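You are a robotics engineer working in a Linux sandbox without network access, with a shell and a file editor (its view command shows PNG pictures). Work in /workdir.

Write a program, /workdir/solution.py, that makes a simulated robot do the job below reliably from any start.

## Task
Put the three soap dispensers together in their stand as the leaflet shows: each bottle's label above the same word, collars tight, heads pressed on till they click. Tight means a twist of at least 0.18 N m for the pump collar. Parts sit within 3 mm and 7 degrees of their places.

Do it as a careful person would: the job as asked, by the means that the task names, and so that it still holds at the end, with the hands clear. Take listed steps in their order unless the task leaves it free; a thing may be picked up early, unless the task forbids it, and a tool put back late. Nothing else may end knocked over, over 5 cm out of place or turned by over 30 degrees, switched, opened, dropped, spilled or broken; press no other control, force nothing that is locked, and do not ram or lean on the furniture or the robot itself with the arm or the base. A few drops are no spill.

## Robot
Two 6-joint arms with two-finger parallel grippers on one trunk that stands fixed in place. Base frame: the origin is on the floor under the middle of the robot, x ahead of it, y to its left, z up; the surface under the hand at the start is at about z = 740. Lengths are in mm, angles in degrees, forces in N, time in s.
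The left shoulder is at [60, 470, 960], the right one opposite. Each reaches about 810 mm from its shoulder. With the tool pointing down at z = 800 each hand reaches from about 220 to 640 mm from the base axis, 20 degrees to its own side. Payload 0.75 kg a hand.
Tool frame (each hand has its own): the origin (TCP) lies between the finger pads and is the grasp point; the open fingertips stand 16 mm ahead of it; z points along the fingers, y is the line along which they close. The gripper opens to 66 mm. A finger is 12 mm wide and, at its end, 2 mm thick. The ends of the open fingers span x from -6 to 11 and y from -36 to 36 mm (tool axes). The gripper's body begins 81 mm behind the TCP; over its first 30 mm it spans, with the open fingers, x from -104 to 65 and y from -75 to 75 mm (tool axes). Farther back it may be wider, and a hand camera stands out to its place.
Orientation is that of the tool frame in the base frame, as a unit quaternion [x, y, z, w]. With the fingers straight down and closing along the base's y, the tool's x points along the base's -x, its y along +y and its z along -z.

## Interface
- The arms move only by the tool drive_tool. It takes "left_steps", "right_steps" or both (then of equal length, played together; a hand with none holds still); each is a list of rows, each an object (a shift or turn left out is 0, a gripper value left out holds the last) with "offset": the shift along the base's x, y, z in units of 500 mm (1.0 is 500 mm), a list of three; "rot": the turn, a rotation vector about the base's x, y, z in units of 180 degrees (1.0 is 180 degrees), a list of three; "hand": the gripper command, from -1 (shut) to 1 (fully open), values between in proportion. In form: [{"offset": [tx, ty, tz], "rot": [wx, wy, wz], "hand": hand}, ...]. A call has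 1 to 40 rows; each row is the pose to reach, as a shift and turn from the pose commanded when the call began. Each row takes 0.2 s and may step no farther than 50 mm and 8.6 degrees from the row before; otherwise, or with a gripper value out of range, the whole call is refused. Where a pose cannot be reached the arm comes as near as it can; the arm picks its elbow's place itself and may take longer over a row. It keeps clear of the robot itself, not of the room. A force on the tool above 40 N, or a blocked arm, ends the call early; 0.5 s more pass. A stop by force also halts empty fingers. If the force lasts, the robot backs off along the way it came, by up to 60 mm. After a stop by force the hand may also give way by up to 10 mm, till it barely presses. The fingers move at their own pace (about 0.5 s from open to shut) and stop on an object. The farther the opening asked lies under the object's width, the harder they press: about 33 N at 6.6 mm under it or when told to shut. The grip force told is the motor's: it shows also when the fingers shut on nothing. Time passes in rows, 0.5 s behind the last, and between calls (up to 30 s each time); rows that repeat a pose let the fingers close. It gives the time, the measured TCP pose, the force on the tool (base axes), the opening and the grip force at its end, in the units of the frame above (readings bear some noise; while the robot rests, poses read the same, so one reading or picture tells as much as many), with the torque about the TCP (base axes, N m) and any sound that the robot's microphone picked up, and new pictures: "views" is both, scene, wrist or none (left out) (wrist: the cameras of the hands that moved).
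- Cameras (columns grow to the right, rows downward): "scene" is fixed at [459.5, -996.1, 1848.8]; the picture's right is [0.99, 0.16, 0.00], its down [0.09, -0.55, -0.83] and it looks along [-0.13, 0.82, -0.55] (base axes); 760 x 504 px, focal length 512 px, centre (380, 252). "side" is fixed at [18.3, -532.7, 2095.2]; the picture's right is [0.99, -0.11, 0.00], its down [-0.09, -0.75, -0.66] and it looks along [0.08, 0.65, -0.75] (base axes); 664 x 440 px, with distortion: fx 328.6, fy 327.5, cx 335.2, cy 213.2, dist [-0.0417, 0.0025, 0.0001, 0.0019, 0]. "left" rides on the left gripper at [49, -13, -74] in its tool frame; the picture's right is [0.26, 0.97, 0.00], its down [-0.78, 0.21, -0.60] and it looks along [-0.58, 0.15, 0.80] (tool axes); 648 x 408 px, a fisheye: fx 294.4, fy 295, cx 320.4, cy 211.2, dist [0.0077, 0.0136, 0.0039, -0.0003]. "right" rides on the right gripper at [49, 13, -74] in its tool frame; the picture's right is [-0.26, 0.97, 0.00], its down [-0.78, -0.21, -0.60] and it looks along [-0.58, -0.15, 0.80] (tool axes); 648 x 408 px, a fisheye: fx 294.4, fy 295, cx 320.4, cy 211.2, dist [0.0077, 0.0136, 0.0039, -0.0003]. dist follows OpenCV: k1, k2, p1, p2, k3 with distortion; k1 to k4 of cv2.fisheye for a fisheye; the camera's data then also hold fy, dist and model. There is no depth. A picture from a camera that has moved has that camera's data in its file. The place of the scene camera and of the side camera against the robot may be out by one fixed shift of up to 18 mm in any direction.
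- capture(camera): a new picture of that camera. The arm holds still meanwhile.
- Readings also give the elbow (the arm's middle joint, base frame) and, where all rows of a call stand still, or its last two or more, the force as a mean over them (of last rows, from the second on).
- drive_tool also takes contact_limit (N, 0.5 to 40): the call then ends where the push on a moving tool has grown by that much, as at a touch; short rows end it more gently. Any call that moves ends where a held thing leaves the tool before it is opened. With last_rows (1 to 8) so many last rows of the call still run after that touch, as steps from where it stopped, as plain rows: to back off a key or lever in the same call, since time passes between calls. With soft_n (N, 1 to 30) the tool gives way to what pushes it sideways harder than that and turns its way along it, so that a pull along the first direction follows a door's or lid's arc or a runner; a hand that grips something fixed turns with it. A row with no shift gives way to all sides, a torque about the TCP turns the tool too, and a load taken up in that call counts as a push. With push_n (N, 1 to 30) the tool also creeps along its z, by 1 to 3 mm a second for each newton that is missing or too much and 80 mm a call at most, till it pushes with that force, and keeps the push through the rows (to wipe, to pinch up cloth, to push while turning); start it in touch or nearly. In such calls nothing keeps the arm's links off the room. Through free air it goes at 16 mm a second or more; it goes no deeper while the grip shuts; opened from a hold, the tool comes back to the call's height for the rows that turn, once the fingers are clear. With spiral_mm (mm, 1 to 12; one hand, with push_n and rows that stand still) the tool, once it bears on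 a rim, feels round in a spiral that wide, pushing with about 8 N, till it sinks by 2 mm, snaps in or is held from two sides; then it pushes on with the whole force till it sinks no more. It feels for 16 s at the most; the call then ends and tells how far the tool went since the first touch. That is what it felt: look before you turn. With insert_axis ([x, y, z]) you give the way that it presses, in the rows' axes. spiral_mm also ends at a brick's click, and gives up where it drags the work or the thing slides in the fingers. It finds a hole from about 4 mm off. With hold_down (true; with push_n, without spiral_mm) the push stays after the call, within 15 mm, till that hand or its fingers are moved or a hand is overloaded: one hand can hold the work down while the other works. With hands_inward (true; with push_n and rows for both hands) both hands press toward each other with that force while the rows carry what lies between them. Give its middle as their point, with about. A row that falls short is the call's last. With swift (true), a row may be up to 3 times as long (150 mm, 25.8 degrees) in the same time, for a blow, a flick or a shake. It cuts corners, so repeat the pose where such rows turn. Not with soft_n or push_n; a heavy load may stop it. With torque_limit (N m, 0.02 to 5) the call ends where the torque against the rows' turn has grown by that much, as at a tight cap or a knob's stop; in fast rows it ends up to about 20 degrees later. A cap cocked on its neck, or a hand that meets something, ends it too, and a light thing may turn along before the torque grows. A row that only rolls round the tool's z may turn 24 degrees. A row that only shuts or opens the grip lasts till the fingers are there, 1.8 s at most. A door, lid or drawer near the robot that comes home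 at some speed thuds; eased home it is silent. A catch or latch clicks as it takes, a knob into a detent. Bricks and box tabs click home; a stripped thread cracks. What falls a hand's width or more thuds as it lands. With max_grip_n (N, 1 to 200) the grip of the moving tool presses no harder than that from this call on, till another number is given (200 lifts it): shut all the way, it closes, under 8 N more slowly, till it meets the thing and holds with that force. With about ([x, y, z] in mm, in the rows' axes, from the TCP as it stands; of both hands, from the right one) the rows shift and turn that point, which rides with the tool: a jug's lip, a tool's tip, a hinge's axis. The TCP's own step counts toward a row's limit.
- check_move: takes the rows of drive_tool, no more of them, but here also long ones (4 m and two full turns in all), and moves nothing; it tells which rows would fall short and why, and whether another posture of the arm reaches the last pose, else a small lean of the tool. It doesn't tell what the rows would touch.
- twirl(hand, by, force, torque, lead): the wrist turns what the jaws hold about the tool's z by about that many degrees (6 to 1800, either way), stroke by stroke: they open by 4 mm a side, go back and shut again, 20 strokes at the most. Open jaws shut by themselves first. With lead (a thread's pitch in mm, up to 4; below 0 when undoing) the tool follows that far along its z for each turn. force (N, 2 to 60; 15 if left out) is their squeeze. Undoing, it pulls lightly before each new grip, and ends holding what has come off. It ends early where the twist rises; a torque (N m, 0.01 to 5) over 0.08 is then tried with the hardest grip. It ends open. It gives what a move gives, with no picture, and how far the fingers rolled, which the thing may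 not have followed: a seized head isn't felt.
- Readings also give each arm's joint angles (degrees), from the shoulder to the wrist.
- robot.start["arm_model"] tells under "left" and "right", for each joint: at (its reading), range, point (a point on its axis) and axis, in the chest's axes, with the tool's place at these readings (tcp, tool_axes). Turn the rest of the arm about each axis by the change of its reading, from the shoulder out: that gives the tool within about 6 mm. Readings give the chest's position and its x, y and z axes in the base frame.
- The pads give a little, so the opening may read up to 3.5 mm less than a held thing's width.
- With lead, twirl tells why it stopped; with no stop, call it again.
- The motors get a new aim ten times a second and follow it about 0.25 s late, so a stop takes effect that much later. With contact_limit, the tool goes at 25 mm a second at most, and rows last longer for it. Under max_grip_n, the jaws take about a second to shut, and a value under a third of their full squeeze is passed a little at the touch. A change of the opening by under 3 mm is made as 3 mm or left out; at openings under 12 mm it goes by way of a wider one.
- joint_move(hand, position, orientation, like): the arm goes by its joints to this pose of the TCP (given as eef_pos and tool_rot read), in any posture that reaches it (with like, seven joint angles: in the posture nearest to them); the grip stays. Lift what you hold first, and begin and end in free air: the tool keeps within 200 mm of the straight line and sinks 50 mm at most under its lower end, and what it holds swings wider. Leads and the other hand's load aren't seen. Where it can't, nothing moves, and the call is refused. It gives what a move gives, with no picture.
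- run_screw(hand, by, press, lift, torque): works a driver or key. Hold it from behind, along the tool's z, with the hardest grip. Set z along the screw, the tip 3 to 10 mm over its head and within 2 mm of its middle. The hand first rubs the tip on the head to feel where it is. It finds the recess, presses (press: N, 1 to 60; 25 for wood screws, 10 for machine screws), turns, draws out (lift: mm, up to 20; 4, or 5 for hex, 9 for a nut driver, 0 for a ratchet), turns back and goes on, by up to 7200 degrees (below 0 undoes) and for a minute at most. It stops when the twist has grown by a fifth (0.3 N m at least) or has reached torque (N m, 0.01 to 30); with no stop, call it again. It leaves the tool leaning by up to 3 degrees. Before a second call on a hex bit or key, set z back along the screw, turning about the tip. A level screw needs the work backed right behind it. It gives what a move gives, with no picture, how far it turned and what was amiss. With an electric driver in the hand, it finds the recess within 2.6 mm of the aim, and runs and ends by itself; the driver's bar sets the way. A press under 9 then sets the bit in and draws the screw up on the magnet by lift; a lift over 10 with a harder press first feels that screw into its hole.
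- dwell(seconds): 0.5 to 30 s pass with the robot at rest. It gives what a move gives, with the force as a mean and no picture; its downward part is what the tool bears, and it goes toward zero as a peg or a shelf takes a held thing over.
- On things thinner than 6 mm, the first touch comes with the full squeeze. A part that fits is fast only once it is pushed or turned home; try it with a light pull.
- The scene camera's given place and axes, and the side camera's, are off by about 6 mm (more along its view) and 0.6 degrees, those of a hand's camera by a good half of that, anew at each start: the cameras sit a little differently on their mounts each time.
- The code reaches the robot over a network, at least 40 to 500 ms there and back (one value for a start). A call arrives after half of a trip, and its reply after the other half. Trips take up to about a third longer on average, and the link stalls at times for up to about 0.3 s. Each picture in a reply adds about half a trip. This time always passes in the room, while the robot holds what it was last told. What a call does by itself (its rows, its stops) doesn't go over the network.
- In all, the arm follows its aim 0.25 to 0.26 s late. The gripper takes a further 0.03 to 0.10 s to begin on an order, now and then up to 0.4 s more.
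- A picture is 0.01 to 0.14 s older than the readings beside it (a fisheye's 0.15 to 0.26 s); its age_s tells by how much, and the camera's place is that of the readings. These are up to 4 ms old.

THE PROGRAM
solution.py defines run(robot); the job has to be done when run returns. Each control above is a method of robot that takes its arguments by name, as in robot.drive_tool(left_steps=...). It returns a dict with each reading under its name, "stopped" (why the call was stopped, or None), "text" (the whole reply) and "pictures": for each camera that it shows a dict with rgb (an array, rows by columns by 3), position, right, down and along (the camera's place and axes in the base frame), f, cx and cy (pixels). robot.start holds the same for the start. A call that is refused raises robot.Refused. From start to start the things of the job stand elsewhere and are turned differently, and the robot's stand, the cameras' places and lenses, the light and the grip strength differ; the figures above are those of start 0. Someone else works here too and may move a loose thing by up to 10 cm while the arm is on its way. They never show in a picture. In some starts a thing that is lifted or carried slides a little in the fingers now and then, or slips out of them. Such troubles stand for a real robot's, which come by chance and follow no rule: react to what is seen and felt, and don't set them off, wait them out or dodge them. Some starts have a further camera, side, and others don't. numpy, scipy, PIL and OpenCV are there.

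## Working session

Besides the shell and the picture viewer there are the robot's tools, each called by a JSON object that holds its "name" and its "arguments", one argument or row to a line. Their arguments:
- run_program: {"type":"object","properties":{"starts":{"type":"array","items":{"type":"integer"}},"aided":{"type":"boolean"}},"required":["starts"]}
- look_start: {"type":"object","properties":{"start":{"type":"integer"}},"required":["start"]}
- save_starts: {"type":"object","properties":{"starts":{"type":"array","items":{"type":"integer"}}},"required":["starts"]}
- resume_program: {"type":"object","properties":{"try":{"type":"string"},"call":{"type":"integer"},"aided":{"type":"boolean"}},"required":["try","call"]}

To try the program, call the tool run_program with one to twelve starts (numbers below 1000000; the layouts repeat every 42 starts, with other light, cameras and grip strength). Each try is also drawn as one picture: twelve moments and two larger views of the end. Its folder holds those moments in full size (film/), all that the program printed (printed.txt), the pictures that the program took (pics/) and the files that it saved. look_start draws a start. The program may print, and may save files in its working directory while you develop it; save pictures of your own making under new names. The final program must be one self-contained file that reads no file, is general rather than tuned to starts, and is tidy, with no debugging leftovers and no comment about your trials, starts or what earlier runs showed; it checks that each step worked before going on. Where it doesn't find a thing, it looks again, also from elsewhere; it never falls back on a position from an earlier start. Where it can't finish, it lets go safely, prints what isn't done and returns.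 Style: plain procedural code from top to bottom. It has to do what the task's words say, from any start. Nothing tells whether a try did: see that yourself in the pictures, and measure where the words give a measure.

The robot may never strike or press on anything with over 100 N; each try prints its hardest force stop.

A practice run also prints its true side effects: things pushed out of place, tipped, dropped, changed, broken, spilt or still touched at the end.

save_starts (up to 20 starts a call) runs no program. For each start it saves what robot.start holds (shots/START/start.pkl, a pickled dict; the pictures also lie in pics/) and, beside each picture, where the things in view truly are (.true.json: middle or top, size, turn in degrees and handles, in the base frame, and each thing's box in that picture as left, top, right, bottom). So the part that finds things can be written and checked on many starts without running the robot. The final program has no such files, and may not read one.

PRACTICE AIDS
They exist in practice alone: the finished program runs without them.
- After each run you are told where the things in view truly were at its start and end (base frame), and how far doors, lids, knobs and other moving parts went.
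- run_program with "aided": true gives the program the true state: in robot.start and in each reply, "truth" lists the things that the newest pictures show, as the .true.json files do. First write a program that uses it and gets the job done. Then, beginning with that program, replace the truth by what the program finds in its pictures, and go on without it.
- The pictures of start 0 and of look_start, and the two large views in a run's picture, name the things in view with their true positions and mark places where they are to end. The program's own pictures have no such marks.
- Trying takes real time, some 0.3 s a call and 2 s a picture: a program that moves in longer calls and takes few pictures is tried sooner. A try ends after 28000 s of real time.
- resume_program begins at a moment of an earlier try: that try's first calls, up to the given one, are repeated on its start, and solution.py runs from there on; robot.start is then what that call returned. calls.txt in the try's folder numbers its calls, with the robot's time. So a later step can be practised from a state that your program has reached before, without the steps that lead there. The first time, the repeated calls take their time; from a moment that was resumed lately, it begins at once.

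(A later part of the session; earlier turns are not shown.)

{"name": "run_program", "arguments": {
  "starts": [1151,1152,1158,1162,1165,1171,1172,1136,1145,1163,1137,1150],
  "aided": true
}}

```text
start 1151: the program ran to its end; ended at 747 s after 200 calls; force stops 0; side effects: none; picture: runs/021_start1151/film.png
truly, at the start (base frame, mm): dispenser stand middle [522.0, -24.0, 769.0], turned 95.0 degrees; blue dispenser bottle middle [396.0, 343.0, 805.0], turned -162.0 degrees; neck seal middle [423.0, 263.0, 756.0], turned -94.0 degrees; soap pump middle [507.0, -278.0, 816.0], turned -89.0 degrees; pump spring middle [337.0, 91.0, 760.0], turned -8.0 degrees; green dispenser bottle middle [612.0, 185.0, 794.0], turned 180.0 degrees; neck seal middle [343.0, 174.0, 756.0], turned -135.0 degrees; soap pump middle [508.0, -333.0, 816.0], turned -89.0 degrees; pump spring middle [312.0, -410.0, 760.0], turned 124.0 degrees; orange dispenser bottle middle [374.0, -135.0, 805.0], turned 145.0 degrees; neck seal middle [292.0, 211.0, 756.0], turned -173.0 degrees; soap pump middle [509.0, -388.0, 816.0], turned -89.0 degrees; pump spring middle [375.0, 79.0, 760.0], turned 13.0 degrees; pump collar middle [504.0, 406.0, 757.0], turned 143.0 degrees; pump head middle [317.0, -266.0, 762.0], turned 151.0 degrees; pump collar middle [437.0, 0.0, 761.0], turned 37.0 degrees
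truly, at the end (base frame, mm): dispenser stand middle [298.0, -49.0, 769.0], turned 89.0 degrees; blue dispenser bottle middle [297.0, -139.0, 817.0], turned 90.0 degrees; neck seal middle [423.0, 263.0, 756.0], turned -94.0 degrees; soap pump middle [507.0, -282.0, 822.0], turned -116.0 degrees; pump spring middle [498.0, 272.0, 760.0], turned 11.0 degrees; green dispenser bottle middle [297.0, -49.0, 817.0], turned 90.0 degrees; neck seal middle [343.0, 174.0, 756.0], turned -135.0 degrees; soap pump middle [512.0, -336.0, 830.0], turned -104.0 degrees; pump spring middle [312.0, -410.0, 760.0], turned 124.0 degrees; orange dispenser bottle middle [298.0, 42.0, 817.0], turned 90.0 degrees; soap pump middle [513.0, -389.0, 837.0], turned -73.0 degrees; pump spring middle [484.0, 205.0, 760.0], turned 43.0 degrees; pump collar middle [501.0, 357.0, 761.0], turned 76.0 degrees; pump head middle [317.0, -266.0, 762.0], turned 151.0 degrees; pump collar middle [416.0, 165.0, 761.0], turned 32.0 degrees; pump head middle [534.0, -405.0, 763.0], turned 90.0 degrees
Dispenser 1: done
Dispenser 2: done
Dispenser 3: done

start 1152: the program ran to its end; ended at 826 s after 201 calls; force stops 0; side effects: none; picture: runs/021_start1152/film.png
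truly, at the start (base frame, mm): dispenser stand middle [520.0, 178.0, 769.0], turned -91.0 degrees; blue dispenser bottle middle [400.0, 534.0, 805.0], turned -91.0 degrees; neck seal middle [453.0, 617.0, 756.0], turned -24.0 degrees; soap pump middle [557.0, -58.0, 816.0], turned -91.0 degrees; pump spring middle [425.0, 123.0, 760.0], turned 17.0 degrees; green dispenser bottle middle [356.0, 441.0, 805.0], turned -22.0 degrees; neck seal middle [598.0, 250.0, 756.0], turned -159.0 degrees; soap pump middle [556.0, -113.0, 816.0], turned -91.0 degrees; pump spring middle [296.0, 13.0, 760.0], turned 176.0 degrees; orange dispenser bottle middle [407.0, 239.0, 805.0], turned -19.0 degrees; neck seal middle [421.0, 74.0, 756.0], turned 128.0 degrees; soap pump middle [555.0, -168.0, 816.0], turned -91.0 degrees; pump spring middle [394.0, -207.0, 760.0], turned -139.0 degrees; pump collar middle [322.0, 322.0, 761.0], turned -110.0 degrees; pump head middle [653.0, 169.0, 749.0], turned 107.0 degrees; pump collar middle [626.0, 420.0, 761.0], turned 123.0 degrees
truly, at the end (base frame, mm): dispenser stand middle [340.0, -45.0, 769.0], turned -89.0 degrees; blue dispenser bottle middle [337.0, 46.0, 817.0], turned -89.0 degrees; neck seal middle [313.0, 167.0, 756.0], turned -89.0 degrees; soap pump middle [557.0, -58.0, 816.0], turned -91.0 degrees; green dispenser bottle middle [340.0, -44.0, 817.0], turned -88.0 degrees; neck seal middle [598.0, 250.0, 756.0], turned -159.0 degrees; soap pump middle [556.0, -113.0, 816.0], turned -91.0 degrees; pump spring middle [566.0, 486.0, 760.0], turned -127.0 degrees; orange dispenser bottle middle [342.0, -134.0, 817.0], turned -88.0 degrees; neck seal middle [394.0, 333.0, 756.0], turned 157.0 degrees; soap pump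 middle [555.0, -168.0, 816.0], turned -91.0 degrees; pump spring middle [420.0, -241.0, 760.0], turned -153.0 degrees; pump collar middle [322.0, 321.0, 761.0], turned -110.0 degrees; pump head middle [418.0, 161.0, 762.0], turned 63.0 degrees; pump collar middle [626.0, 420.0, 761.0], turned 123.0 degrees; pump head middle [463.0, -324.0, 750.0], turned -90.0 degrees
Dispenser 1: done
Dispenser 2: done
Dispenser 3: done

start 1158: the program ran to its end; ended at 661 s after 168 calls; force stops 0; side effects: none; picture: runs/021_start1158/film.png
truly, at the start (base frame, mm): dispenser stand middle [476.0, 330.0, 769.0], turned -84.0 degrees; blue dispenser bottle middle [612.0, 441.0, 805.0], turned -28.0 degrees; neck seal middle [502.0, 568.0, 756.0], turned -58.0 degrees; soap pump middle [543.0, 27.0, 816.0], turned -90.0 degrees; pump spring middle [652.0, 266.0, 748.0], turned 20.0 degrees; green dispenser bottle middle [583.0, 660.0, 805.0], turned 22.0 degrees; neck seal middle [387.0, 412.0, 756.0], turned 21.0 degrees; soap pump middle [543.0, -28.0, 816.0], turned -90.0 degrees; pump spring middle [464.0, 15.0, 760.0], turned -34.0 degrees; orange dispenser bottle middle [318.0, 533.0, 805.0], turned 129.0 degrees; neck seal middle [295.0, 469.0, 756.0], turned 120.0 degrees; soap pump middle [543.0, -83.0, 816.0], turned -90.0 degrees; pump spring middle [617.0, 132.0, 760.0], turned 172.0 degrees; pump collar middle [306.0, 259.0, 761.0], turned 100.0 degrees; pump head middle [376.0, 101.0, 762.0], turned 133.0 degrees; pump collar middle [322.0, 167.0, 761.0], turned 79.0 degrees
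truly, at the end (base frame, mm): dispenser stand middle [315.0, -46.0, 769.0], turned -89.0 degrees; blue dispenser bottle middle [314.0, 44.0, 817.0], turned -89.0 degrees; neck seal middle [502.0, 568.0, 756.0], turned -58.0 degrees; soap pump middle [543.0, 27.0, 816.0], turned -90.0 degrees; pump spring middle [555.0, 393.0, 760.0], turned -11.0 degrees; green dispenser bottle middle [315.0, -46.0, 817.0], turned -90.0 degrees; neck seal middle [418.0, 600.0, 756.0], turned 49.0 degrees; soap pump middle [543.0, -28.0, 816.0], turned -90.0 degrees; pump spring middle [464.0, 15.0, 760.0], turned -34.0 degrees; orange dispenser bottle middle [315.0, -135.0, 817.0], turned -89.0 degrees; neck seal middle [295.0, 468.0, 756.0], turned 120.0 degrees; soap pump middle [543.0, -83.0, 816.0], turned -90.0 degrees; pump spring middle [514.0, 265.0, 760.0], turned 143.0 degrees; pump collar middle [306.0, 258.0, 761.0], turned 100.0 degrees; pump head middle [555.0, 544.0, 762.0], turned -91.0 degrees; pump collar middle [483.0, 640.0, 761.0], turned 169.0 degrees
Dispenser 1: done
Dispenser 2: done
Dispenser 3: done

start 1162: the program ran to its end; ended at 471 s after 118 calls; force stops 0; side effects: none; picture: runs/021_start1162/film.png
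truly, at the start (base frame, mm): dispenser stand middle [509.0, 80.0, 769.0], turned -89.0 degrees; blue dispenser bottle middle [455.0, 387.0, 805.0], turned -112.0 degrees; neck seal middle [519.0, 307.0, 756.0], turned 116.0 degrees; soap pump middle [552.0, -154.0, 816.0], turned -89.0 degrees; pump spring middle [571.0, 81.0, 760.0], turned 180.0 degrees; green dispenser bottle middle [479.0, 548.0, 800.0], turned 46.0 degrees; neck seal middle [407.0, 163.0, 756.0], turned -90.0 degrees; soap pump middle [553.0, -209.0, 816.0], turned -89.0 degrees; pump spring middle [427.0, 53.0, 760.0], turned -117.0 degrees; orange dispenser bottle middle [314.0, 79.0, 805.0], turned -75.0 degrees; neck seal middle [364.0, 275.0, 756.0], turned -4.0 degrees; soap pump middle [554.0, -264.0, 816.0], turned -89.0 degrees; pump spring middle [348.0, -261.0, 760.0], turned -15.0 degrees; pump collar middle [392.0, 471.0, 761.0], turned -139.0 degrees; pump head middle [296.0, -37.0, 762.0], turned 31.0 degrees; pump collar middle [349.0, 341.0, 761.0], turned -43.0 degrees
truly, at the end (base frame, mm): dispenser stand middle [326.0, -51.0, 769.0], turned -88.0 degrees; blue dispenser bottle middle [322.0, 40.0, 817.0], turned -87.0 degrees; soap pump middle [552.0, -154.0, 816.0], turned -89.0 degrees; pump spring middle [571.0, 81.0, 760.0], turned 180.0 degrees; green dispenser bottle middle [327.0, -50.0, 817.0], turned -88.0 degrees; neck seal middle [319.0, 221.0, 756.0], turned -90.0 degrees; soap pump middle [553.0, -209.0, 816.0], turned -89.0 degrees; orange dispenser bottle middle [329.0, -141.0, 817.0], turned -88.0 degrees; soap pump middle [554.0, -264.0, 816.0], turned -89.0 degrees; pump spring middle [348.0, -261.0, 760.0], turned -15.0 degrees; pump collar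 middle [392.0, 471.0, 761.0], turned -139.0 degrees; pump head middle [417.0, -240.0, 762.0], turned -30.0 degrees; pump collar middle [349.0, 341.0, 761.0], turned -43.0 degrees; pump head middle [637.0, -117.0, 749.0], turned 43.0 degrees; pump collar middle [444.0, 147.0, 761.0], turned 134.0 degrees; pump head middle [467.0, -131.0, 762.0], turned 60.0 degrees
Dispenser 1: done
Dispenser 2: done
Dispenser 3: not done: head

start 1165: the program ran to its end; ended at 386 s after 87 calls; force stops 0; side effects: none; picture: runs/021_start1165/film.png
truly, at the start (base frame, mm): dispenser stand middle [512.0, -76.0, 768.0], turned -179.0 degrees; blue dispenser bottle middle [496.0, 91.0, 805.0], turned 10.0 degrees; neck seal middle [300.0, 9.0, 756.0], turned -65.0 degrees; soap pump middle [545.0, -274.0, 816.0], turned -90.0 degrees; pump spring middle [420.0, -148.0, 760.0], turned -176.0 degrees; green dispenser bottle middle [618.0, 120.0, 805.0], turned 71.0 degrees; neck seal middle [334.0, 127.0, 756.0], turned -16.0 degrees; soap pump middle [545.0, -329.0, 816.0], turned -90.0 degrees; pump spring middle [407.0, 190.0, 760.0], turned -103.0 degrees; orange dispenser bottle middle [581.0, 363.0, 805.0], turned 122.0 degrees; neck seal middle [583.0, 295.0, 756.0], turned -117.0 degrees; soap pump middle [545.0, -384.0, 816.0], turned -90.0 degrees; pump spring middle [293.0, 99.0, 760.0], turned -167.0 degrees; pump collar middle [341.0, 333.0, 761.0], turned 73.0 degrees; pump head middle [352.0, -172.0, 762.0], turned -123.0 degrees; pump collar middle [421.0, -192.0, 761.0], turned -88.0 degrees
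truly, at the end (base frame, mm): dispenser stand middle [561.0, 60.0, 768.0], turned 116.0 degrees; blue dispenser bottle middle [409.0, 300.0, 805.0], turned 149.0 degrees; neck seal middle [262.0, 33.0, 756.0], turned -65.0 degrees; soap pump middle [506.0, -251.0, 816.0], turned -90.0 degrees; pump spring middle [381.0, -125.0, 760.0], turned -176.0 degrees; green dispenser bottle middle [639.0, 127.0, 777.0], turned 82.0 degrees; neck seal middle [296.0, 151.0, 756.0], turned -16.0 degrees; soap pump middle [506.0, -305.0, 816.0], turned -90.0 degrees; pump spring middle [369.0, 214.0, 760.0], turned -103.0 degrees; orange dispenser bottle middle [545.0, 386.0, 805.0], turned 122.0 degrees; soap pump middle [505.0, -360.0, 816.0], turned -90.0 degrees; pump spring middle [255.0, 123.0, 760.0], turned -167.0 degrees; pump collar middle [305.0, 357.0, 761.0], turned 73.0 degrees; pump head middle [313.0, -148.0, 762.0], turned -123.0 degrees; pump collar middle [382.0, -168.0, 761.0], turned -88.0 degrees; pump head middle [282.0, -67.0, 762.0], turned -3.0 degrees
Dispenser 1: not done: bottle, seal, pump, collar, spring, head
Dispenser 2: not done: bottle, seal, pump, collar, spring, head
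Dispenser 3: not done: bottle, seal, pump, collar, spring, head

start 1171: the program ran to its end; ended at 567 s after 144 calls; force stops 0; side effects: none; picture: runs/021_start1171/film.png
truly, at the start (base frame, mm): dispenser stand middle [514.0, -67.0, 769.0], turned -89.0 degrees; blue dispenser bottle middle [604.0, 187.0, 805.0], turned 66.0 degrees; neck seal middle [409.0, -35.0, 756.0], turned 119.0 degrees; soap pump middle [557.0, -302.0, 816.0], turned -89.0 degrees; pump spring middle [643.0, -110.0, 748.0], turned -55.0 degrees; green dispenser bottle middle [585.0, 350.0, 805.0], turned 78.0 degrees; neck seal middle [487.0, 351.0, 756.0], turned -130.0 degrees; soap pump middle [558.0, -357.0, 816.0], turned -89.0 degrees; pump spring middle [325.0, 16.0, 760.0], turned 175.0 degrees; orange dispenser bottle middle [516.0, 145.0, 805.0], turned -167.0 degrees; neck seal middle [604.0, 268.0, 756.0], turned 4.0 degrees; soap pump middle [558.0, -412.0, 816.0], turned -89.0 degrees; pump spring middle [295.0, 77.0, 760.0], turned -8.0 degrees; pump collar middle [435.0, 318.0, 761.0], turned -70.0 degrees; pump head middle [653.0, -318.0, 749.0], turned 61.0 degrees; pump collar middle [419.0, -222.0, 761.0], turned 142.0 degrees
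truly, at the end (base frame, mm): dispenser stand middle [328.0, -51.0, 769.0], turned -92.0 degrees; blue dispenser bottle middle [331.0, 39.0, 817.0], turned -93.0 degrees; neck seal middle [413.0, -297.0, 756.0], turned 89.0 degrees; soap pump middle [558.0, -302.0, 816.0], turned -90.0 degrees; pump spring middle [345.0, -268.0, 760.0], turned 139.0 degrees; green dispenser bottle middle [328.0, -51.0, 817.0], turned -92.0 degrees; soap pump middle [558.0, -357.0, 816.0], turned -90.0 degrees; pump spring middle [302.0, 222.0, 760.0], turned -170.0 degrees; orange dispenser bottle middle [325.0, -140.0, 817.0], turned -92.0 degrees; soap pump middle [558.0, -412.0, 816.0], turned -90.0 degrees; pump collar middle [435.0, 318.0, 761.0], turned -70.0 degrees; pump head middle [473.0, -210.0, 762.0], turned 61.0 degrees; pump collar middle [425.0, -380.0, 761.0], turned 126.0 degrees; pump head middle [429.0, -464.0, 762.0], turned -90.0 degrees; pump collar middle [323.0, -344.0, 761.0], turned -90.0 degrees; pump head middle [359.0, -414.0, 762.0], turned 53.0 degrees
Dispenser 1: done
Dispenser 2: done
Dispenser 3: done

start 1172: the program ran to its end; ended at 606 s after 150 calls; force stops 0; side effects: none; picture: runs/021_start1172/film.png
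truly, at the start (base frame, mm): dispenser stand middle [515.0, -20.0, 769.0], turned -90.0 degrees; blue dispenser bottle middle [626.0, 155.0, 805.0], turned -163.0 degrees; neck seal middle [564.0, 324.0, 756.0], turned -106.0 degrees; soap pump middle [555.0, -255.0, 816.0], turned -90.0 degrees; pump spring middle [479.0, 247.0, 760.0], turned -99.0 degrees; green dispenser bottle middle [508.0, 416.0, 805.0], turned 43.0 degrees; neck seal middle [311.0, 36.0, 756.0], turned 53.0 degrees; soap pump middle [555.0, -310.0, 816.0], turned -90.0 degrees; pump spring middle [447.0, -116.0, 760.0], turned -62.0 degrees; orange dispenser bottle middle [622.0, -45.0, 805.0], turned -84.0 degrees; neck seal middle [310.0, -61.0, 756.0], turned -166.0 degrees; soap pump middle [555.0, -365.0, 816.0], turned -90.0 degrees; pump spring middle [367.0, -6.0, 760.0], turned -128.0 degrees; pump collar middle [298.0, 131.0, 761.0], turned -96.0 degrees; pump head middle [373.0, -65.0, 762.0], turned -27.0 degrees; pump collar middle [307.0, 291.0, 761.0], turned -148.0 degrees
truly, at the end (base frame, mm): dispenser stand middle [329.0, -47.0, 769.0], turned -93.0 degrees; blue dispenser bottle middle [333.0, 44.0, 817.0], turned -93.0 degrees; soap pump middle [555.0, -255.0, 816.0], turned -90.0 degrees; pump spring middle [479.0, 247.0, 760.0], turned -99.0 degrees; green dispenser bottle middle [328.0, -46.0, 817.0], turned -93.0 degrees; neck seal middle [309.0, 210.0, 756.0], turned 68.0 degrees; soap pump middle [555.0, -310.0, 816.0], turned -90.0 degrees; pump spring middle [325.0, -265.0, 760.0], turned -32.0 degrees; orange dispenser bottle middle [324.0, -136.0, 817.0], turned -93.0 degrees; neck seal middle [390.0, -252.0, 756.0], turned 164.0 degrees; soap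 pump middle [555.0, -365.0, 816.0], turned -90.0 degrees; pump spring middle [430.0, -307.0, 760.0], turned -148.0 degrees; pump collar middle [391.0, 225.0, 761.0], turned -75.0 degrees; pump head middle [422.0, -396.0, 762.0], turned -60.0 degrees; pump collar middle [307.0, 291.0, 761.0], turned -148.0 degrees; pump head middle [358.0, -348.0, 762.0], turned 131.0 degrees
Dispenser 1: done
Dispenser 2: done
Dispenser 3: done

start 1136: the program ran to its end; ended at 592 s after 145 calls; force stops 0; side effects: none; picture: runs/021_start1136/film.png
truly, at the start (base frame, mm): dispenser stand middle [520.0, 138.0, 769.0], turned -91.0 degrees; blue dispenser bottle middle [566.0, 468.0, 805.0], turned -104.0 degrees; soap pump middle [556.0, -97.0, 816.0], turned -91.0 degrees; pump spring middle [432.0, 222.0, 760.0], turned -102.0 degrees; green dispenser bottle middle [476.0, 319.0, 805.0], turned 75.0 degrees; neck seal middle [621.0, 358.0, 756.0], turned 74.0 degrees; soap pump middle [555.0, -152.0, 816.0], turned -91.0 degrees; pump spring middle [391.0, -229.0, 760.0], turned -165.0 degrees; orange dispenser bottle middle [365.0, 310.0, 805.0], turned 166.0 degrees; neck seal middle [379.0, 211.0, 756.0], turned -163.0 degrees; soap pump middle [554.0, -207.0, 816.0], turned -91.0 degrees; pump spring middle [292.0, 312.0, 760.0], turned -169.0 degrees; pump collar middle [380.0, 457.0, 761.0], turned 70.0 degrees; pump head middle [627.0, -231.0, 762.0], turned -178.0 degrees; pump collar middle [298.0, -4.0, 761.0], turned 175.0 degrees; pump head middle [371.0, 46.0, 762.0], turned 168.0 degrees
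truly, at the end (base frame, mm): dispenser stand middle [329.0, -55.0, 769.0], turned -91.0 degrees; blue dispenser bottle middle [330.0, 36.0, 817.0], turned -91.0 degrees; neck seal middle [376.0, 164.0, 756.0], turned 27.0 degrees; soap pump middle [556.0, -98.0, 816.0], turned -91.0 degrees; pump spring middle [460.0, 497.0, 760.0], turned -34.0 degrees; green dispenser bottle middle [328.0, -54.0, 817.0], turned -91.0 degrees; neck seal middle [621.0, 358.0, 756.0], turned 74.0 degrees; soap pump middle [555.0, -153.0, 816.0], turned -91.0 degrees; pump spring middle [391.0, -229.0, 760.0], turned -165.0 degrees; orange dispenser bottle middle [327.0, -144.0, 817.0], turned -90.0 degrees; neck seal middle [444.0, 428.0, 756.0], turned -146.0 degrees; soap pump middle [554.0, -208.0, 816.0], turned -91.0 degrees; pump spring middle [312.0, 234.0, 760.0], turned -177.0 degrees; pump collar middle [380.0, 457.0, 761.0], turned 70.0 degrees; pump head middle [550.0, -407.0, 750.0], turned 0.0 degrees; pump collar middle [330.0, -270.0, 761.0], turned 144.0 degrees
Dispenser 1: done
Dispenser 2: done
Dispenser 3: done

start 1145: the program ran to its end; ended at 607 s after 153 calls; force stops 0; side effects: none; picture: runs/021_start1145/film.png
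truly, at the start (base frame, mm): dispenser stand middle [445.0, 70.0, 769.0], turned 73.0 degrees; blue dispenser bottle middle [557.0, 452.0, 805.0], turned -69.0 degrees; neck seal middle [372.0, 435.0, 756.0], turned 59.0 degrees; soap pump middle [505.0, -159.0, 816.0], turned -91.0 degrees; pump spring middle [559.0, -13.0, 760.0], turned -45.0 degrees; green dispenser bottle middle [467.0, 512.0, 805.0], turned 55.0 degrees; neck seal middle [267.0, 112.0, 756.0], turned -3.0 degrees; soap pump middle [504.0, -214.0, 816.0], turned -91.0 degrees; pump spring middle [407.0, -328.0, 760.0], turned 101.0 degrees; orange dispenser bottle middle [436.0, 410.0, 805.0], turned 65.0 degrees; neck seal middle [554.0, 163.0, 756.0], turned -45.0 degrees; soap pump middle [502.0, -269.0, 816.0], turned -91.0 degrees; pump spring middle [273.0, -216.0, 760.0], turned -63.0 degrees; pump collar middle [306.0, 309.0, 761.0], turned -16.0 degrees; pump head middle [299.0, -113.0, 762.0], turned -150.0 degrees; pump collar middle [270.0, -11.0, 761.0], turned -103.0 degrees
truly, at the end (base frame, mm): dispenser stand middle [294.0, -52.0, 769.0], turned 88.0 degrees; blue dispenser bottle middle [291.0, -142.0, 817.0], turned 88.0 degrees; soap pump middle [505.0, -159.0, 816.0], turned -91.0 degrees; green dispenser bottle middle [293.0, -51.0, 817.0], turned 88.0 degrees; neck seal middle [412.0, 278.0, 756.0], turned 26.0 degrees; soap pump middle [503.0, -214.0, 816.0], turned -91.0 degrees; pump spring middle [407.0, -328.0, 760.0], turned 101.0 degrees; orange dispenser bottle middle [297.0, 39.0, 817.0], turned 88.0 degrees; soap pump middle [502.0, -269.0, 816.0], turned -91.0 degrees; pump spring middle [344.0, -337.0, 760.0], turned -99.0 degrees; pump collar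 middle [306.0, 309.0, 761.0], turned -16.0 degrees; pump head middle [296.0, -285.0, 762.0], turned 150.0 degrees; pump collar middle [372.0, -267.0, 761.0], turned -130.0 degrees; pump head middle [421.0, -456.0, 750.0], turned 118.0 degrees; pump collar middle [399.0, -127.0, 761.0], turned -132.0 degrees; pump head middle [369.0, 178.0, 762.0], turned -154.0 degrees
Dispenser 1: done
Dispenser 2: done
Dispenser 3: done

start 1163: the program ran to its end; ended at 674 s after 193 calls; force stops 0; side effects: none; picture: runs/021_start1163/film.png
truly, at the start (base frame, mm): dispenser stand middle [556.0, 207.0, 769.0], turned 115.0 degrees; blue dispenser bottle middle [463.0, 391.0, 805.0], turned 78.0 degrees; soap pump middle [556.0, -55.0, 816.0], turned -89.0 degrees; pump spring middle [311.0, -39.0, 760.0], turned 59.0 degrees; green dispenser bottle middle [522.0, 696.0, 765.0], turned -24.0 degrees; neck seal middle [438.0, 152.0, 756.0], turned -174.0 degrees; soap pump middle [556.0, -110.0, 816.0], turned -89.0 degrees; pump spring middle [407.0, -132.0, 760.0], turned 79.0 degrees; orange dispenser bottle middle [565.0, 513.0, 805.0], turned 100.0 degrees; neck seal middle [623.0, 467.0, 756.0], turned -11.0 degrees; soap pump middle [557.0, -165.0, 816.0], turned -89.0 degrees; pump spring middle [342.0, -91.0, 760.0], turned 70.0 degrees; pump collar middle [304.0, 369.0, 761.0], turned 140.0 degrees; pump head middle [310.0, 57.0, 762.0], turned -105.0 degrees; pump collar middle [343.0, 549.0, 761.0], turned 147.0 degrees; pump head middle [471.0, -43.0, 762.0], turned 28.0 degrees
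truly, at the end (base frame, mm): dispenser stand middle [342.0, -41.0, 769.0], turned 93.0 degrees; blue dispenser bottle middle [345.0, -130.0, 817.0], turned 93.0 degrees; neck seal middle [542.0, 584.0, 756.0], turned -120.0 degrees; soap pump middle [556.0, -55.0, 816.0], turned -89.0 degrees; green dispenser bottle middle [341.0, -40.0, 817.0], turned 93.0 degrees; neck seal middle [366.0, 333.0, 756.0], turned -144.0 degrees; soap pump middle [556.0, -110.0, 816.0], turned -89.0 degrees; pump spring middle [434.0, -143.0, 760.0], turned 80.0 degrees; orange dispenser bottle middle [338.0, 50.0, 817.0], turned 93.0 degrees; neck seal middle [355.0, 180.0, 756.0], turned -93.0 degrees; soap pump middle [557.0, -165.0, 816.0], turned -89.0 degrees; pump spring middle [355.0, -236.0, 760.0], turned 82.0 degrees; pump collar middle [304.0, 369.0, 761.0], turned 140.0 degrees; pump head middle [395.0, 480.0, 762.0], turned -60.0 degrees; pump collar middle [342.0, 549.0, 761.0], turned 147.0 degrees; pump head middle [430.0, -235.0, 762.0], turned -30.0 degrees
Dispenser 1: done
Dispenser 2: done
Dispenser 3: done

start 1137: the program ran to its end; ended at 466 s after 119 calls; force stops 0; side effects: none; picture: runs/021_start1137/film.png
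truly, at the start (base frame, mm): dispenser stand middle [504.0, -16.0, 769.0], turned -90.0 degrees; blue dispenser bottle middle [545.0, 306.0, 805.0], turned -145.0 degrees; neck seal middle [419.0, 172.0, 756.0], turned -163.0 degrees; soap pump middle [545.0, -250.0, 816.0], turned -90.0 degrees; pump spring middle [401.0, -184.0, 760.0], turned 92.0 degrees; green dispenser bottle middle [608.0, 391.0, 805.0], turned 138.0 degrees; neck seal middle [330.0, 211.0, 756.0], turned -175.0 degrees; soap pump middle [546.0, -305.0, 816.0], turned -90.0 degrees; pump spring middle [569.0, -164.0, 760.0], turned 158.0 degrees; orange dispenser bottle middle [448.0, 291.0, 805.0], turned 82.0 degrees; soap pump middle [546.0, -360.0, 816.0], turned -90.0 degrees; pump spring middle [419.0, 128.0, 760.0], turned 98.0 degrees; pump collar middle [450.0, 435.0, 756.0], turned -16.0 degrees; pump head middle [455.0, -434.0, 762.0], turned -124.0 degrees; pump collar middle [291.0, 92.0, 761.0], turned -175.0 degrees; pump head middle [624.0, -81.0, 750.0], turned -109.0 degrees
truly, at the end (base frame, mm): dispenser stand middle [319.0, -46.0, 769.0], turned -91.0 degrees; blue dispenser bottle middle [321.0, 44.0, 817.0], turned -91.0 degrees; neck seal middle [419.0, 172.0, 756.0], turned -163.0 degrees; soap pump middle [545.0, -250.0, 816.0], turned -90.0 degrees; pump spring middle [377.0, -265.0, 760.0], turned 82.0 degrees; green dispenser bottle middle [318.0, -46.0, 817.0], turned -91.0 degrees; neck seal middle [330.0, 211.0, 756.0], turned -175.0 degrees; soap pump middle [546.0, -305.0, 816.0], turned -90.0 degrees; pump spring middle [569.0, -164.0, 760.0], turned 158.0 degrees; orange dispenser bottle middle [317.0, -136.0, 817.0], turned -91.0 degrees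; neck seal middle [535.0, 378.0, 756.0], turned 176.0 degrees; soap pump middle [546.0, -360.0, 816.0], turned -90.0 degrees; pump spring middle [292.0, 168.0, 760.0], turned 94.0 degrees; pump collar middle [432.0, -69.0, 761.0], turned 163.0 degrees; pump head middle [455.0, -434.0, 762.0], turned -124.0 degrees; pump collar middle [385.0, 391.0, 761.0], turned -130.0 degrees
Dispenser 1: done
Dispenser 2: done
Dispenser 3: done

start 1150: the program ran to its end; ended at 1063 s after 214 calls; force stops 0; side effects: none; picture: runs/021_start1150/film.png
truly, at the start (base frame, mm): dispenser stand middle [523.0, 95.0, 769.0], turned -89.0 degrees; blue dispenser bottle middle [442.0, 358.0, 805.0], turned -2.0 degrees; neck seal middle [615.0, 160.0, 756.0], turned 83.0 degrees; soap pump middle [568.0, -139.0, 816.0], turned -89.0 degrees; pump spring middle [422.0, -38.0, 760.0], turned -99.0 degrees; green dispenser bottle middle [447.0, 494.0, 805.0], turned -136.0 degrees; neck seal middle [420.0, 86.0, 756.0], turned 147.0 degrees; soap pump middle [569.0, -194.0, 816.0], turned -89.0 degrees; pump spring middle [428.0, 2.0, 760.0], turned -80.0 degrees; orange dispenser bottle middle [332.0, 358.0, 805.0], turned -38.0 degrees; neck seal middle [380.0, 499.0, 756.0], turned -14.0 degrees; soap pump middle [571.0, -249.0, 816.0], turned -89.0 degrees; pump spring middle [334.0, 40.0, 760.0], turned 27.0 degrees; pump collar middle [515.0, 362.0, 761.0], turned -149.0 degrees; pump head middle [388.0, -218.0, 762.0], turned -89.0 degrees; pump collar middle [430.0, 252.0, 761.0], turned -15.0 degrees
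truly, at the end (base frame, mm): dispenser stand middle [338.0, -48.0, 769.0], turned -88.0 degrees; blue dispenser bottle middle [334.0, 42.0, 817.0], turned -88.0 degrees; neck seal middle [615.0, 160.0, 756.0], turned 83.0 degrees; soap pump middle [568.0, -139.0, 816.0], turned -89.0 degrees; pump spring middle [394.0, -321.0, 760.0], turned -116.0 degrees; green dispenser bottle middle [338.0, -47.0, 817.0], turned -88.0 degrees; neck seal middle [311.0, 237.0, 756.0], turned 148.0 degrees; soap pump middle [569.0, -194.0, 816.0], turned -89.0 degrees; orange dispenser bottle middle [340.0, -137.0, 817.0], turned -88.0 degrees; neck seal middle [380.0, 499.0, 756.0], turned -14.0 degrees; soap pump middle [571.0, -249.0, 816.0], turned -89.0 degrees; pump collar middle [514.0, 362.0, 761.0], turned -149.0 degrees; pump head middle [438.0, -215.0, 762.0], turned -60.0 degrees; pump collar middle [430.0, 252.0, 761.0], turned -15.0 degrees; pump head middle [354.0, -286.0, 762.0], turned -8.0 degrees; pump collar middle [396.0, 193.0, 769.0], turned -133.0 degrees
Dispenser 1: not done: spring, head
Dispenser 2: not done: spring, head
Dispenser 3: not done: collar, spring, head
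```

```bash
cd /workdir; grep -v "pose \[" runs/021_start1165/dev.txt | cut -c1-200 | head -70
```

```text
11 56s room cpu 12
11 56s searched 20 cpu 30
11 56s RELAY bottleb [495.1  94.2 753.7] yaw -82 tilt 0 ('T', [496, 91], 10.0, 0, [752.0, 859.0]) s0.63 left cost 17 grip -90/0 to [444. 277. 752.] lean 0 cpu 31
13 94s     pick bottle d [ 0.6 -0.6  0.2] [0.  0.  1.9] s0.65/208 ('T', [496, 91], 10.0, 0, [752.0, 859.0])
15 98s     grip 48.8 True
16 105s     look_at_load bottle d [ 0.5 -0.4 -0.4] [-0.   0.2 -0.2] s0.61/175 ('T', [447, 276], 149.0, 1, [794.0, 902.0])
17 108s     carry 754 [-0.4  0.6 -0.3]
19 111s     set_down bottle d [-0.6  0.5  0.8] [0.  0.  0.5] s0.65/208 ('T', [446, 276], 150.0, 0, [752.0, 859.0])
19 111s RELAY collar [ 542.2 -160.2  752.7] yaw 48 tilt 0 ('T', [421, -192], -88.0, 0, [752.0, 770.0]) s0.63 right cost 15 grip -165/0 to [ 417. -379.  752.] lean 0 cpu 32
21 121s     pick collar d [-1.4 -0.3  0.3] [0. 0. 0.] s0.61/169 ('T', [421, -192], -88.0, 0, [752.0, 770.0])
24 125s     grip 32.3 True
25 132s     look_at_load collar d [ 0.3 -0.1  0.5] [ 0.1 -0.6 -0.1] s0.56/123 ('T', [421, -192], -88.0, 0, [752.0, 770.0])
25 132s     look_at_load collar d [ 0.2 -0.1  0.7] [ 0.2 -0.6  0.1] s0.56/123 ('T', [421, -192], -88.0, 0, [752.0, 770.0])
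25 132s     look_at_load collar d [ 0.2 -0.2  0.6] [-0.  -0.7 -0.2] s0.56/124 ('T', [421, -192], -88.0, 0, [752.0, 770.0])
26 136s     carry 754 [-0.5  0.2  0.5]
28 139s     set_down collar d [-0.7  0.4  0.4] [0. 0. 0.] s0.54/171 ('T', [421, -192], -88.0, 0, [752.0, 770.0])
28 139s PULL stand [513.5 -70.6 753. ] yaw 91 tilt 0 ('T', [512, -76], -179.0, 1, [750.0, 786.0]) s0.58 to stand [501.7  52.4 753. ] yaw 0 tilt 0
28 139s     left cost -418 grip -0/-12 [  0.  125.5  25. ] 9
30 149s     pull stand d [-0.2 -1.7 -0.8] [0.  0.  0.6] s0.63/121 ('T', [512, -76], -179.0, 1, [750.0, 786.0])
35 156s     grip 19.1 True
36 158s     haul [15.4 11.1 -1.5] [ 0.6 -0.6  0.1] [-3. 11.  0.] 19.1
37 159s     haul [12.2  9.5 -1.4] [0.2 0.5 3.7] [-12.   5.   1.] 19.1
38 161s     haul [13.   8.  -1.3] [0.2 0.6 5.7] [-9.  5.  1.] 19.1
39 162s     haul [12.9  6.4 -0.7] [0.2 0.4 5.9] [-6.  5.  2.] 19.8
40 164s     haul [10.8  5.1 -0.4] [0.1 0.  6.5] [-4.  5.  2.] 21.1
41 166s     haul [9.4 0.1 1.3] [ 0.  -0.7  6.9] [-0.  3.  2.] 22.1
42 168s     haul [ 7.5 -0.9  2.4] [ 0.1 -0.9  7.3] [1. 2. 2.] 23.4
43 169s     haul [ 6.  -1.6  1.7] [ 0.3 -0.9  7.9] [3. 0. 1.] 24.4
46 177s looked [525.34  53.05 769.24] [('left', 289)]
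46 177s     pull stand d [ 4.2 -1.3  0.2] [0. 0. 4.] s0.21/281 ('T', [561, 60], 116.0, 3, [747.0, 789.0])
46 177s ## Trying again, as the stand is not where the hand left it.
46 177s LOOK AGAIN [array([529.53,  51.79, 769.47])]
50 194s looked [529.53  51.79 752.19] [('left', 269), ('left', 271), ('right', 276)]
50 194s searched 20 cpu 37
50 194s RELAY seal [301.   11.7 754.6] yaw 7 tilt 0 ('T', [262, 33], -65.0, 0, [752.0, 761.0]) s0.62 right cost 0 grip 60/0 to [ 403. -448.  752.] lean 0 cpu 37
51 200s     pick seal d [-1.4  1.8  0.2] [0. 0. 0.] s0.07/132 ('T', [262, 33], -65.0, 0, [752.0, 761.0])
51 200s ## Trying again, as the seal is no longer where it was.
51 200s LOOK AGAIN [array([301.05,  11.72, 759.13])]
55 217s looked [301.05  11.72 752.19] [('right', 278), ('left', 271), ('left', 269)]
55 217s searched 20 cpu 39
55 217s RELAY seal [333.1 127.9 753.4] yaw 38 tilt 0 ('T', [296, 151], -16.0, 0, [752.0, 761.0]) s0.67 left cost 0 grip -90/0 to [335. 207. 752.] lean 0 cpu 40
56 226s     pick seal d [-0.6 -0.8 -0.1] [0. 0. 0.] s0.04/133 ('T', [296, 151], -16.0, 0, [752.0, 761.0])
56 226s ## Trying again, as the seal is no longer where it was.
56 226s LOOK AGAIN [array([333.09, 127.95, 757.93])]
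59 238s looked [333.09 127.95 752.19] [('left', 271), ('left', 271), ('left', 270)]
61 250s looked [267.5   35.   748.19] [('left', 141), ('left', 181)]
61 250s searched 20 cpu 43
61 250s RELAY head [ 364.1 -174.2  752.3] yaw 148 tilt 0 ('T', [313, -148], -123.0, 0, [752.0, 773.0]) s0.65 right cost 7 grip -160/0 to [ 322. -253.  752.] lean 0 cpu 43
63 261s     pick head d [3.8 1.9 0.2] [0.  0.  1.2] s0.12/210 ('T', [313, -148], -123.0, 0, [752.0, 773.0])
63 261s ## Trying again, as the head is no longer where it was.
63 261s LOOK AGAIN [array([ 364.11, -174.25,  762.75])]
67 281s looked [ 364.11 -174.25  752.19] [('right', 277), ('right', 278), ('left', 271)]
67 281s searched 20 cpu 46
67 281s RELAY collar [ 422.3 -186.6  752.6] yaw -14 tilt 0 ('T', [382, -168], -88.0, 0, [752.0, 770.0]) s0.71 right cost 2 grip 60/0 to [ 430. -211.  752.] lean 0 cpu 46
69 294s     pick collar d [ 0.6 -0.7 -0.1] [0. 0. 0.] s0.10/169 ('T', [382, -168], -88.0, 0, [752.0, 770.0])
69 294s ## Trying again, as the collar is no longer where it was.
69 294s LOOK AGAIN [array([ 422.33, -186.59,  761.63])]
72 307s looked [ 422.33 -186.59  752.19] [('right', 277), ('right', 277), ('right', 277)]
72 307s searched 20 cpu 49
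72 307s RELAY head [322.1 -75.3 753.5] yaw -92 tilt 0 ('T', [282, -67], -3.0, 0, [752.0, 773.0]) s0.65 right cost 6 grip -160/0 to [ 322. -253.  752.] lean 0 cpu 49
74 318s     pick head d [-1.   0.2  0.2] [0.  0.  0.4] s0.07/210 ('T', [282, -67], -3.0, 0, [752.0, 773.0])
74 318s ## Trying again, as the head is no longer where it was.
74 318s LOOK AGAIN [array([322.1 , -75.29, 763.96])]
78 335s looked [322.1  -75.29 752.19] [('right', 277), ('left', 270), ('left', 269)]
78 335s searched 20 cpu 51
78 335s RELAY spring [292.2  98.9 754.2] yaw 0 tilt 0 ('T', [255, 123], -167.0, 0, [752.0, 768.0]) s0.55 left cost 1 grip -75/0 to [335. 207. 752.] lean 0 cpu 52
79 340s     pick spring d [2.8 1.  0.1] [0. 0. 0.] s0.06/125 ('T', [255, 123], -167.0, 0, [752.0, 768.0])
79 340s ## Trying again, as the spring is no longer where it was.
79 340s LOOK AGAIN [array([292.25,  98.91, 762.  ])]
84 366s looked [292.25  98.91 752.19] [('left', 271), ('right', 277), ('left', 268)]
```

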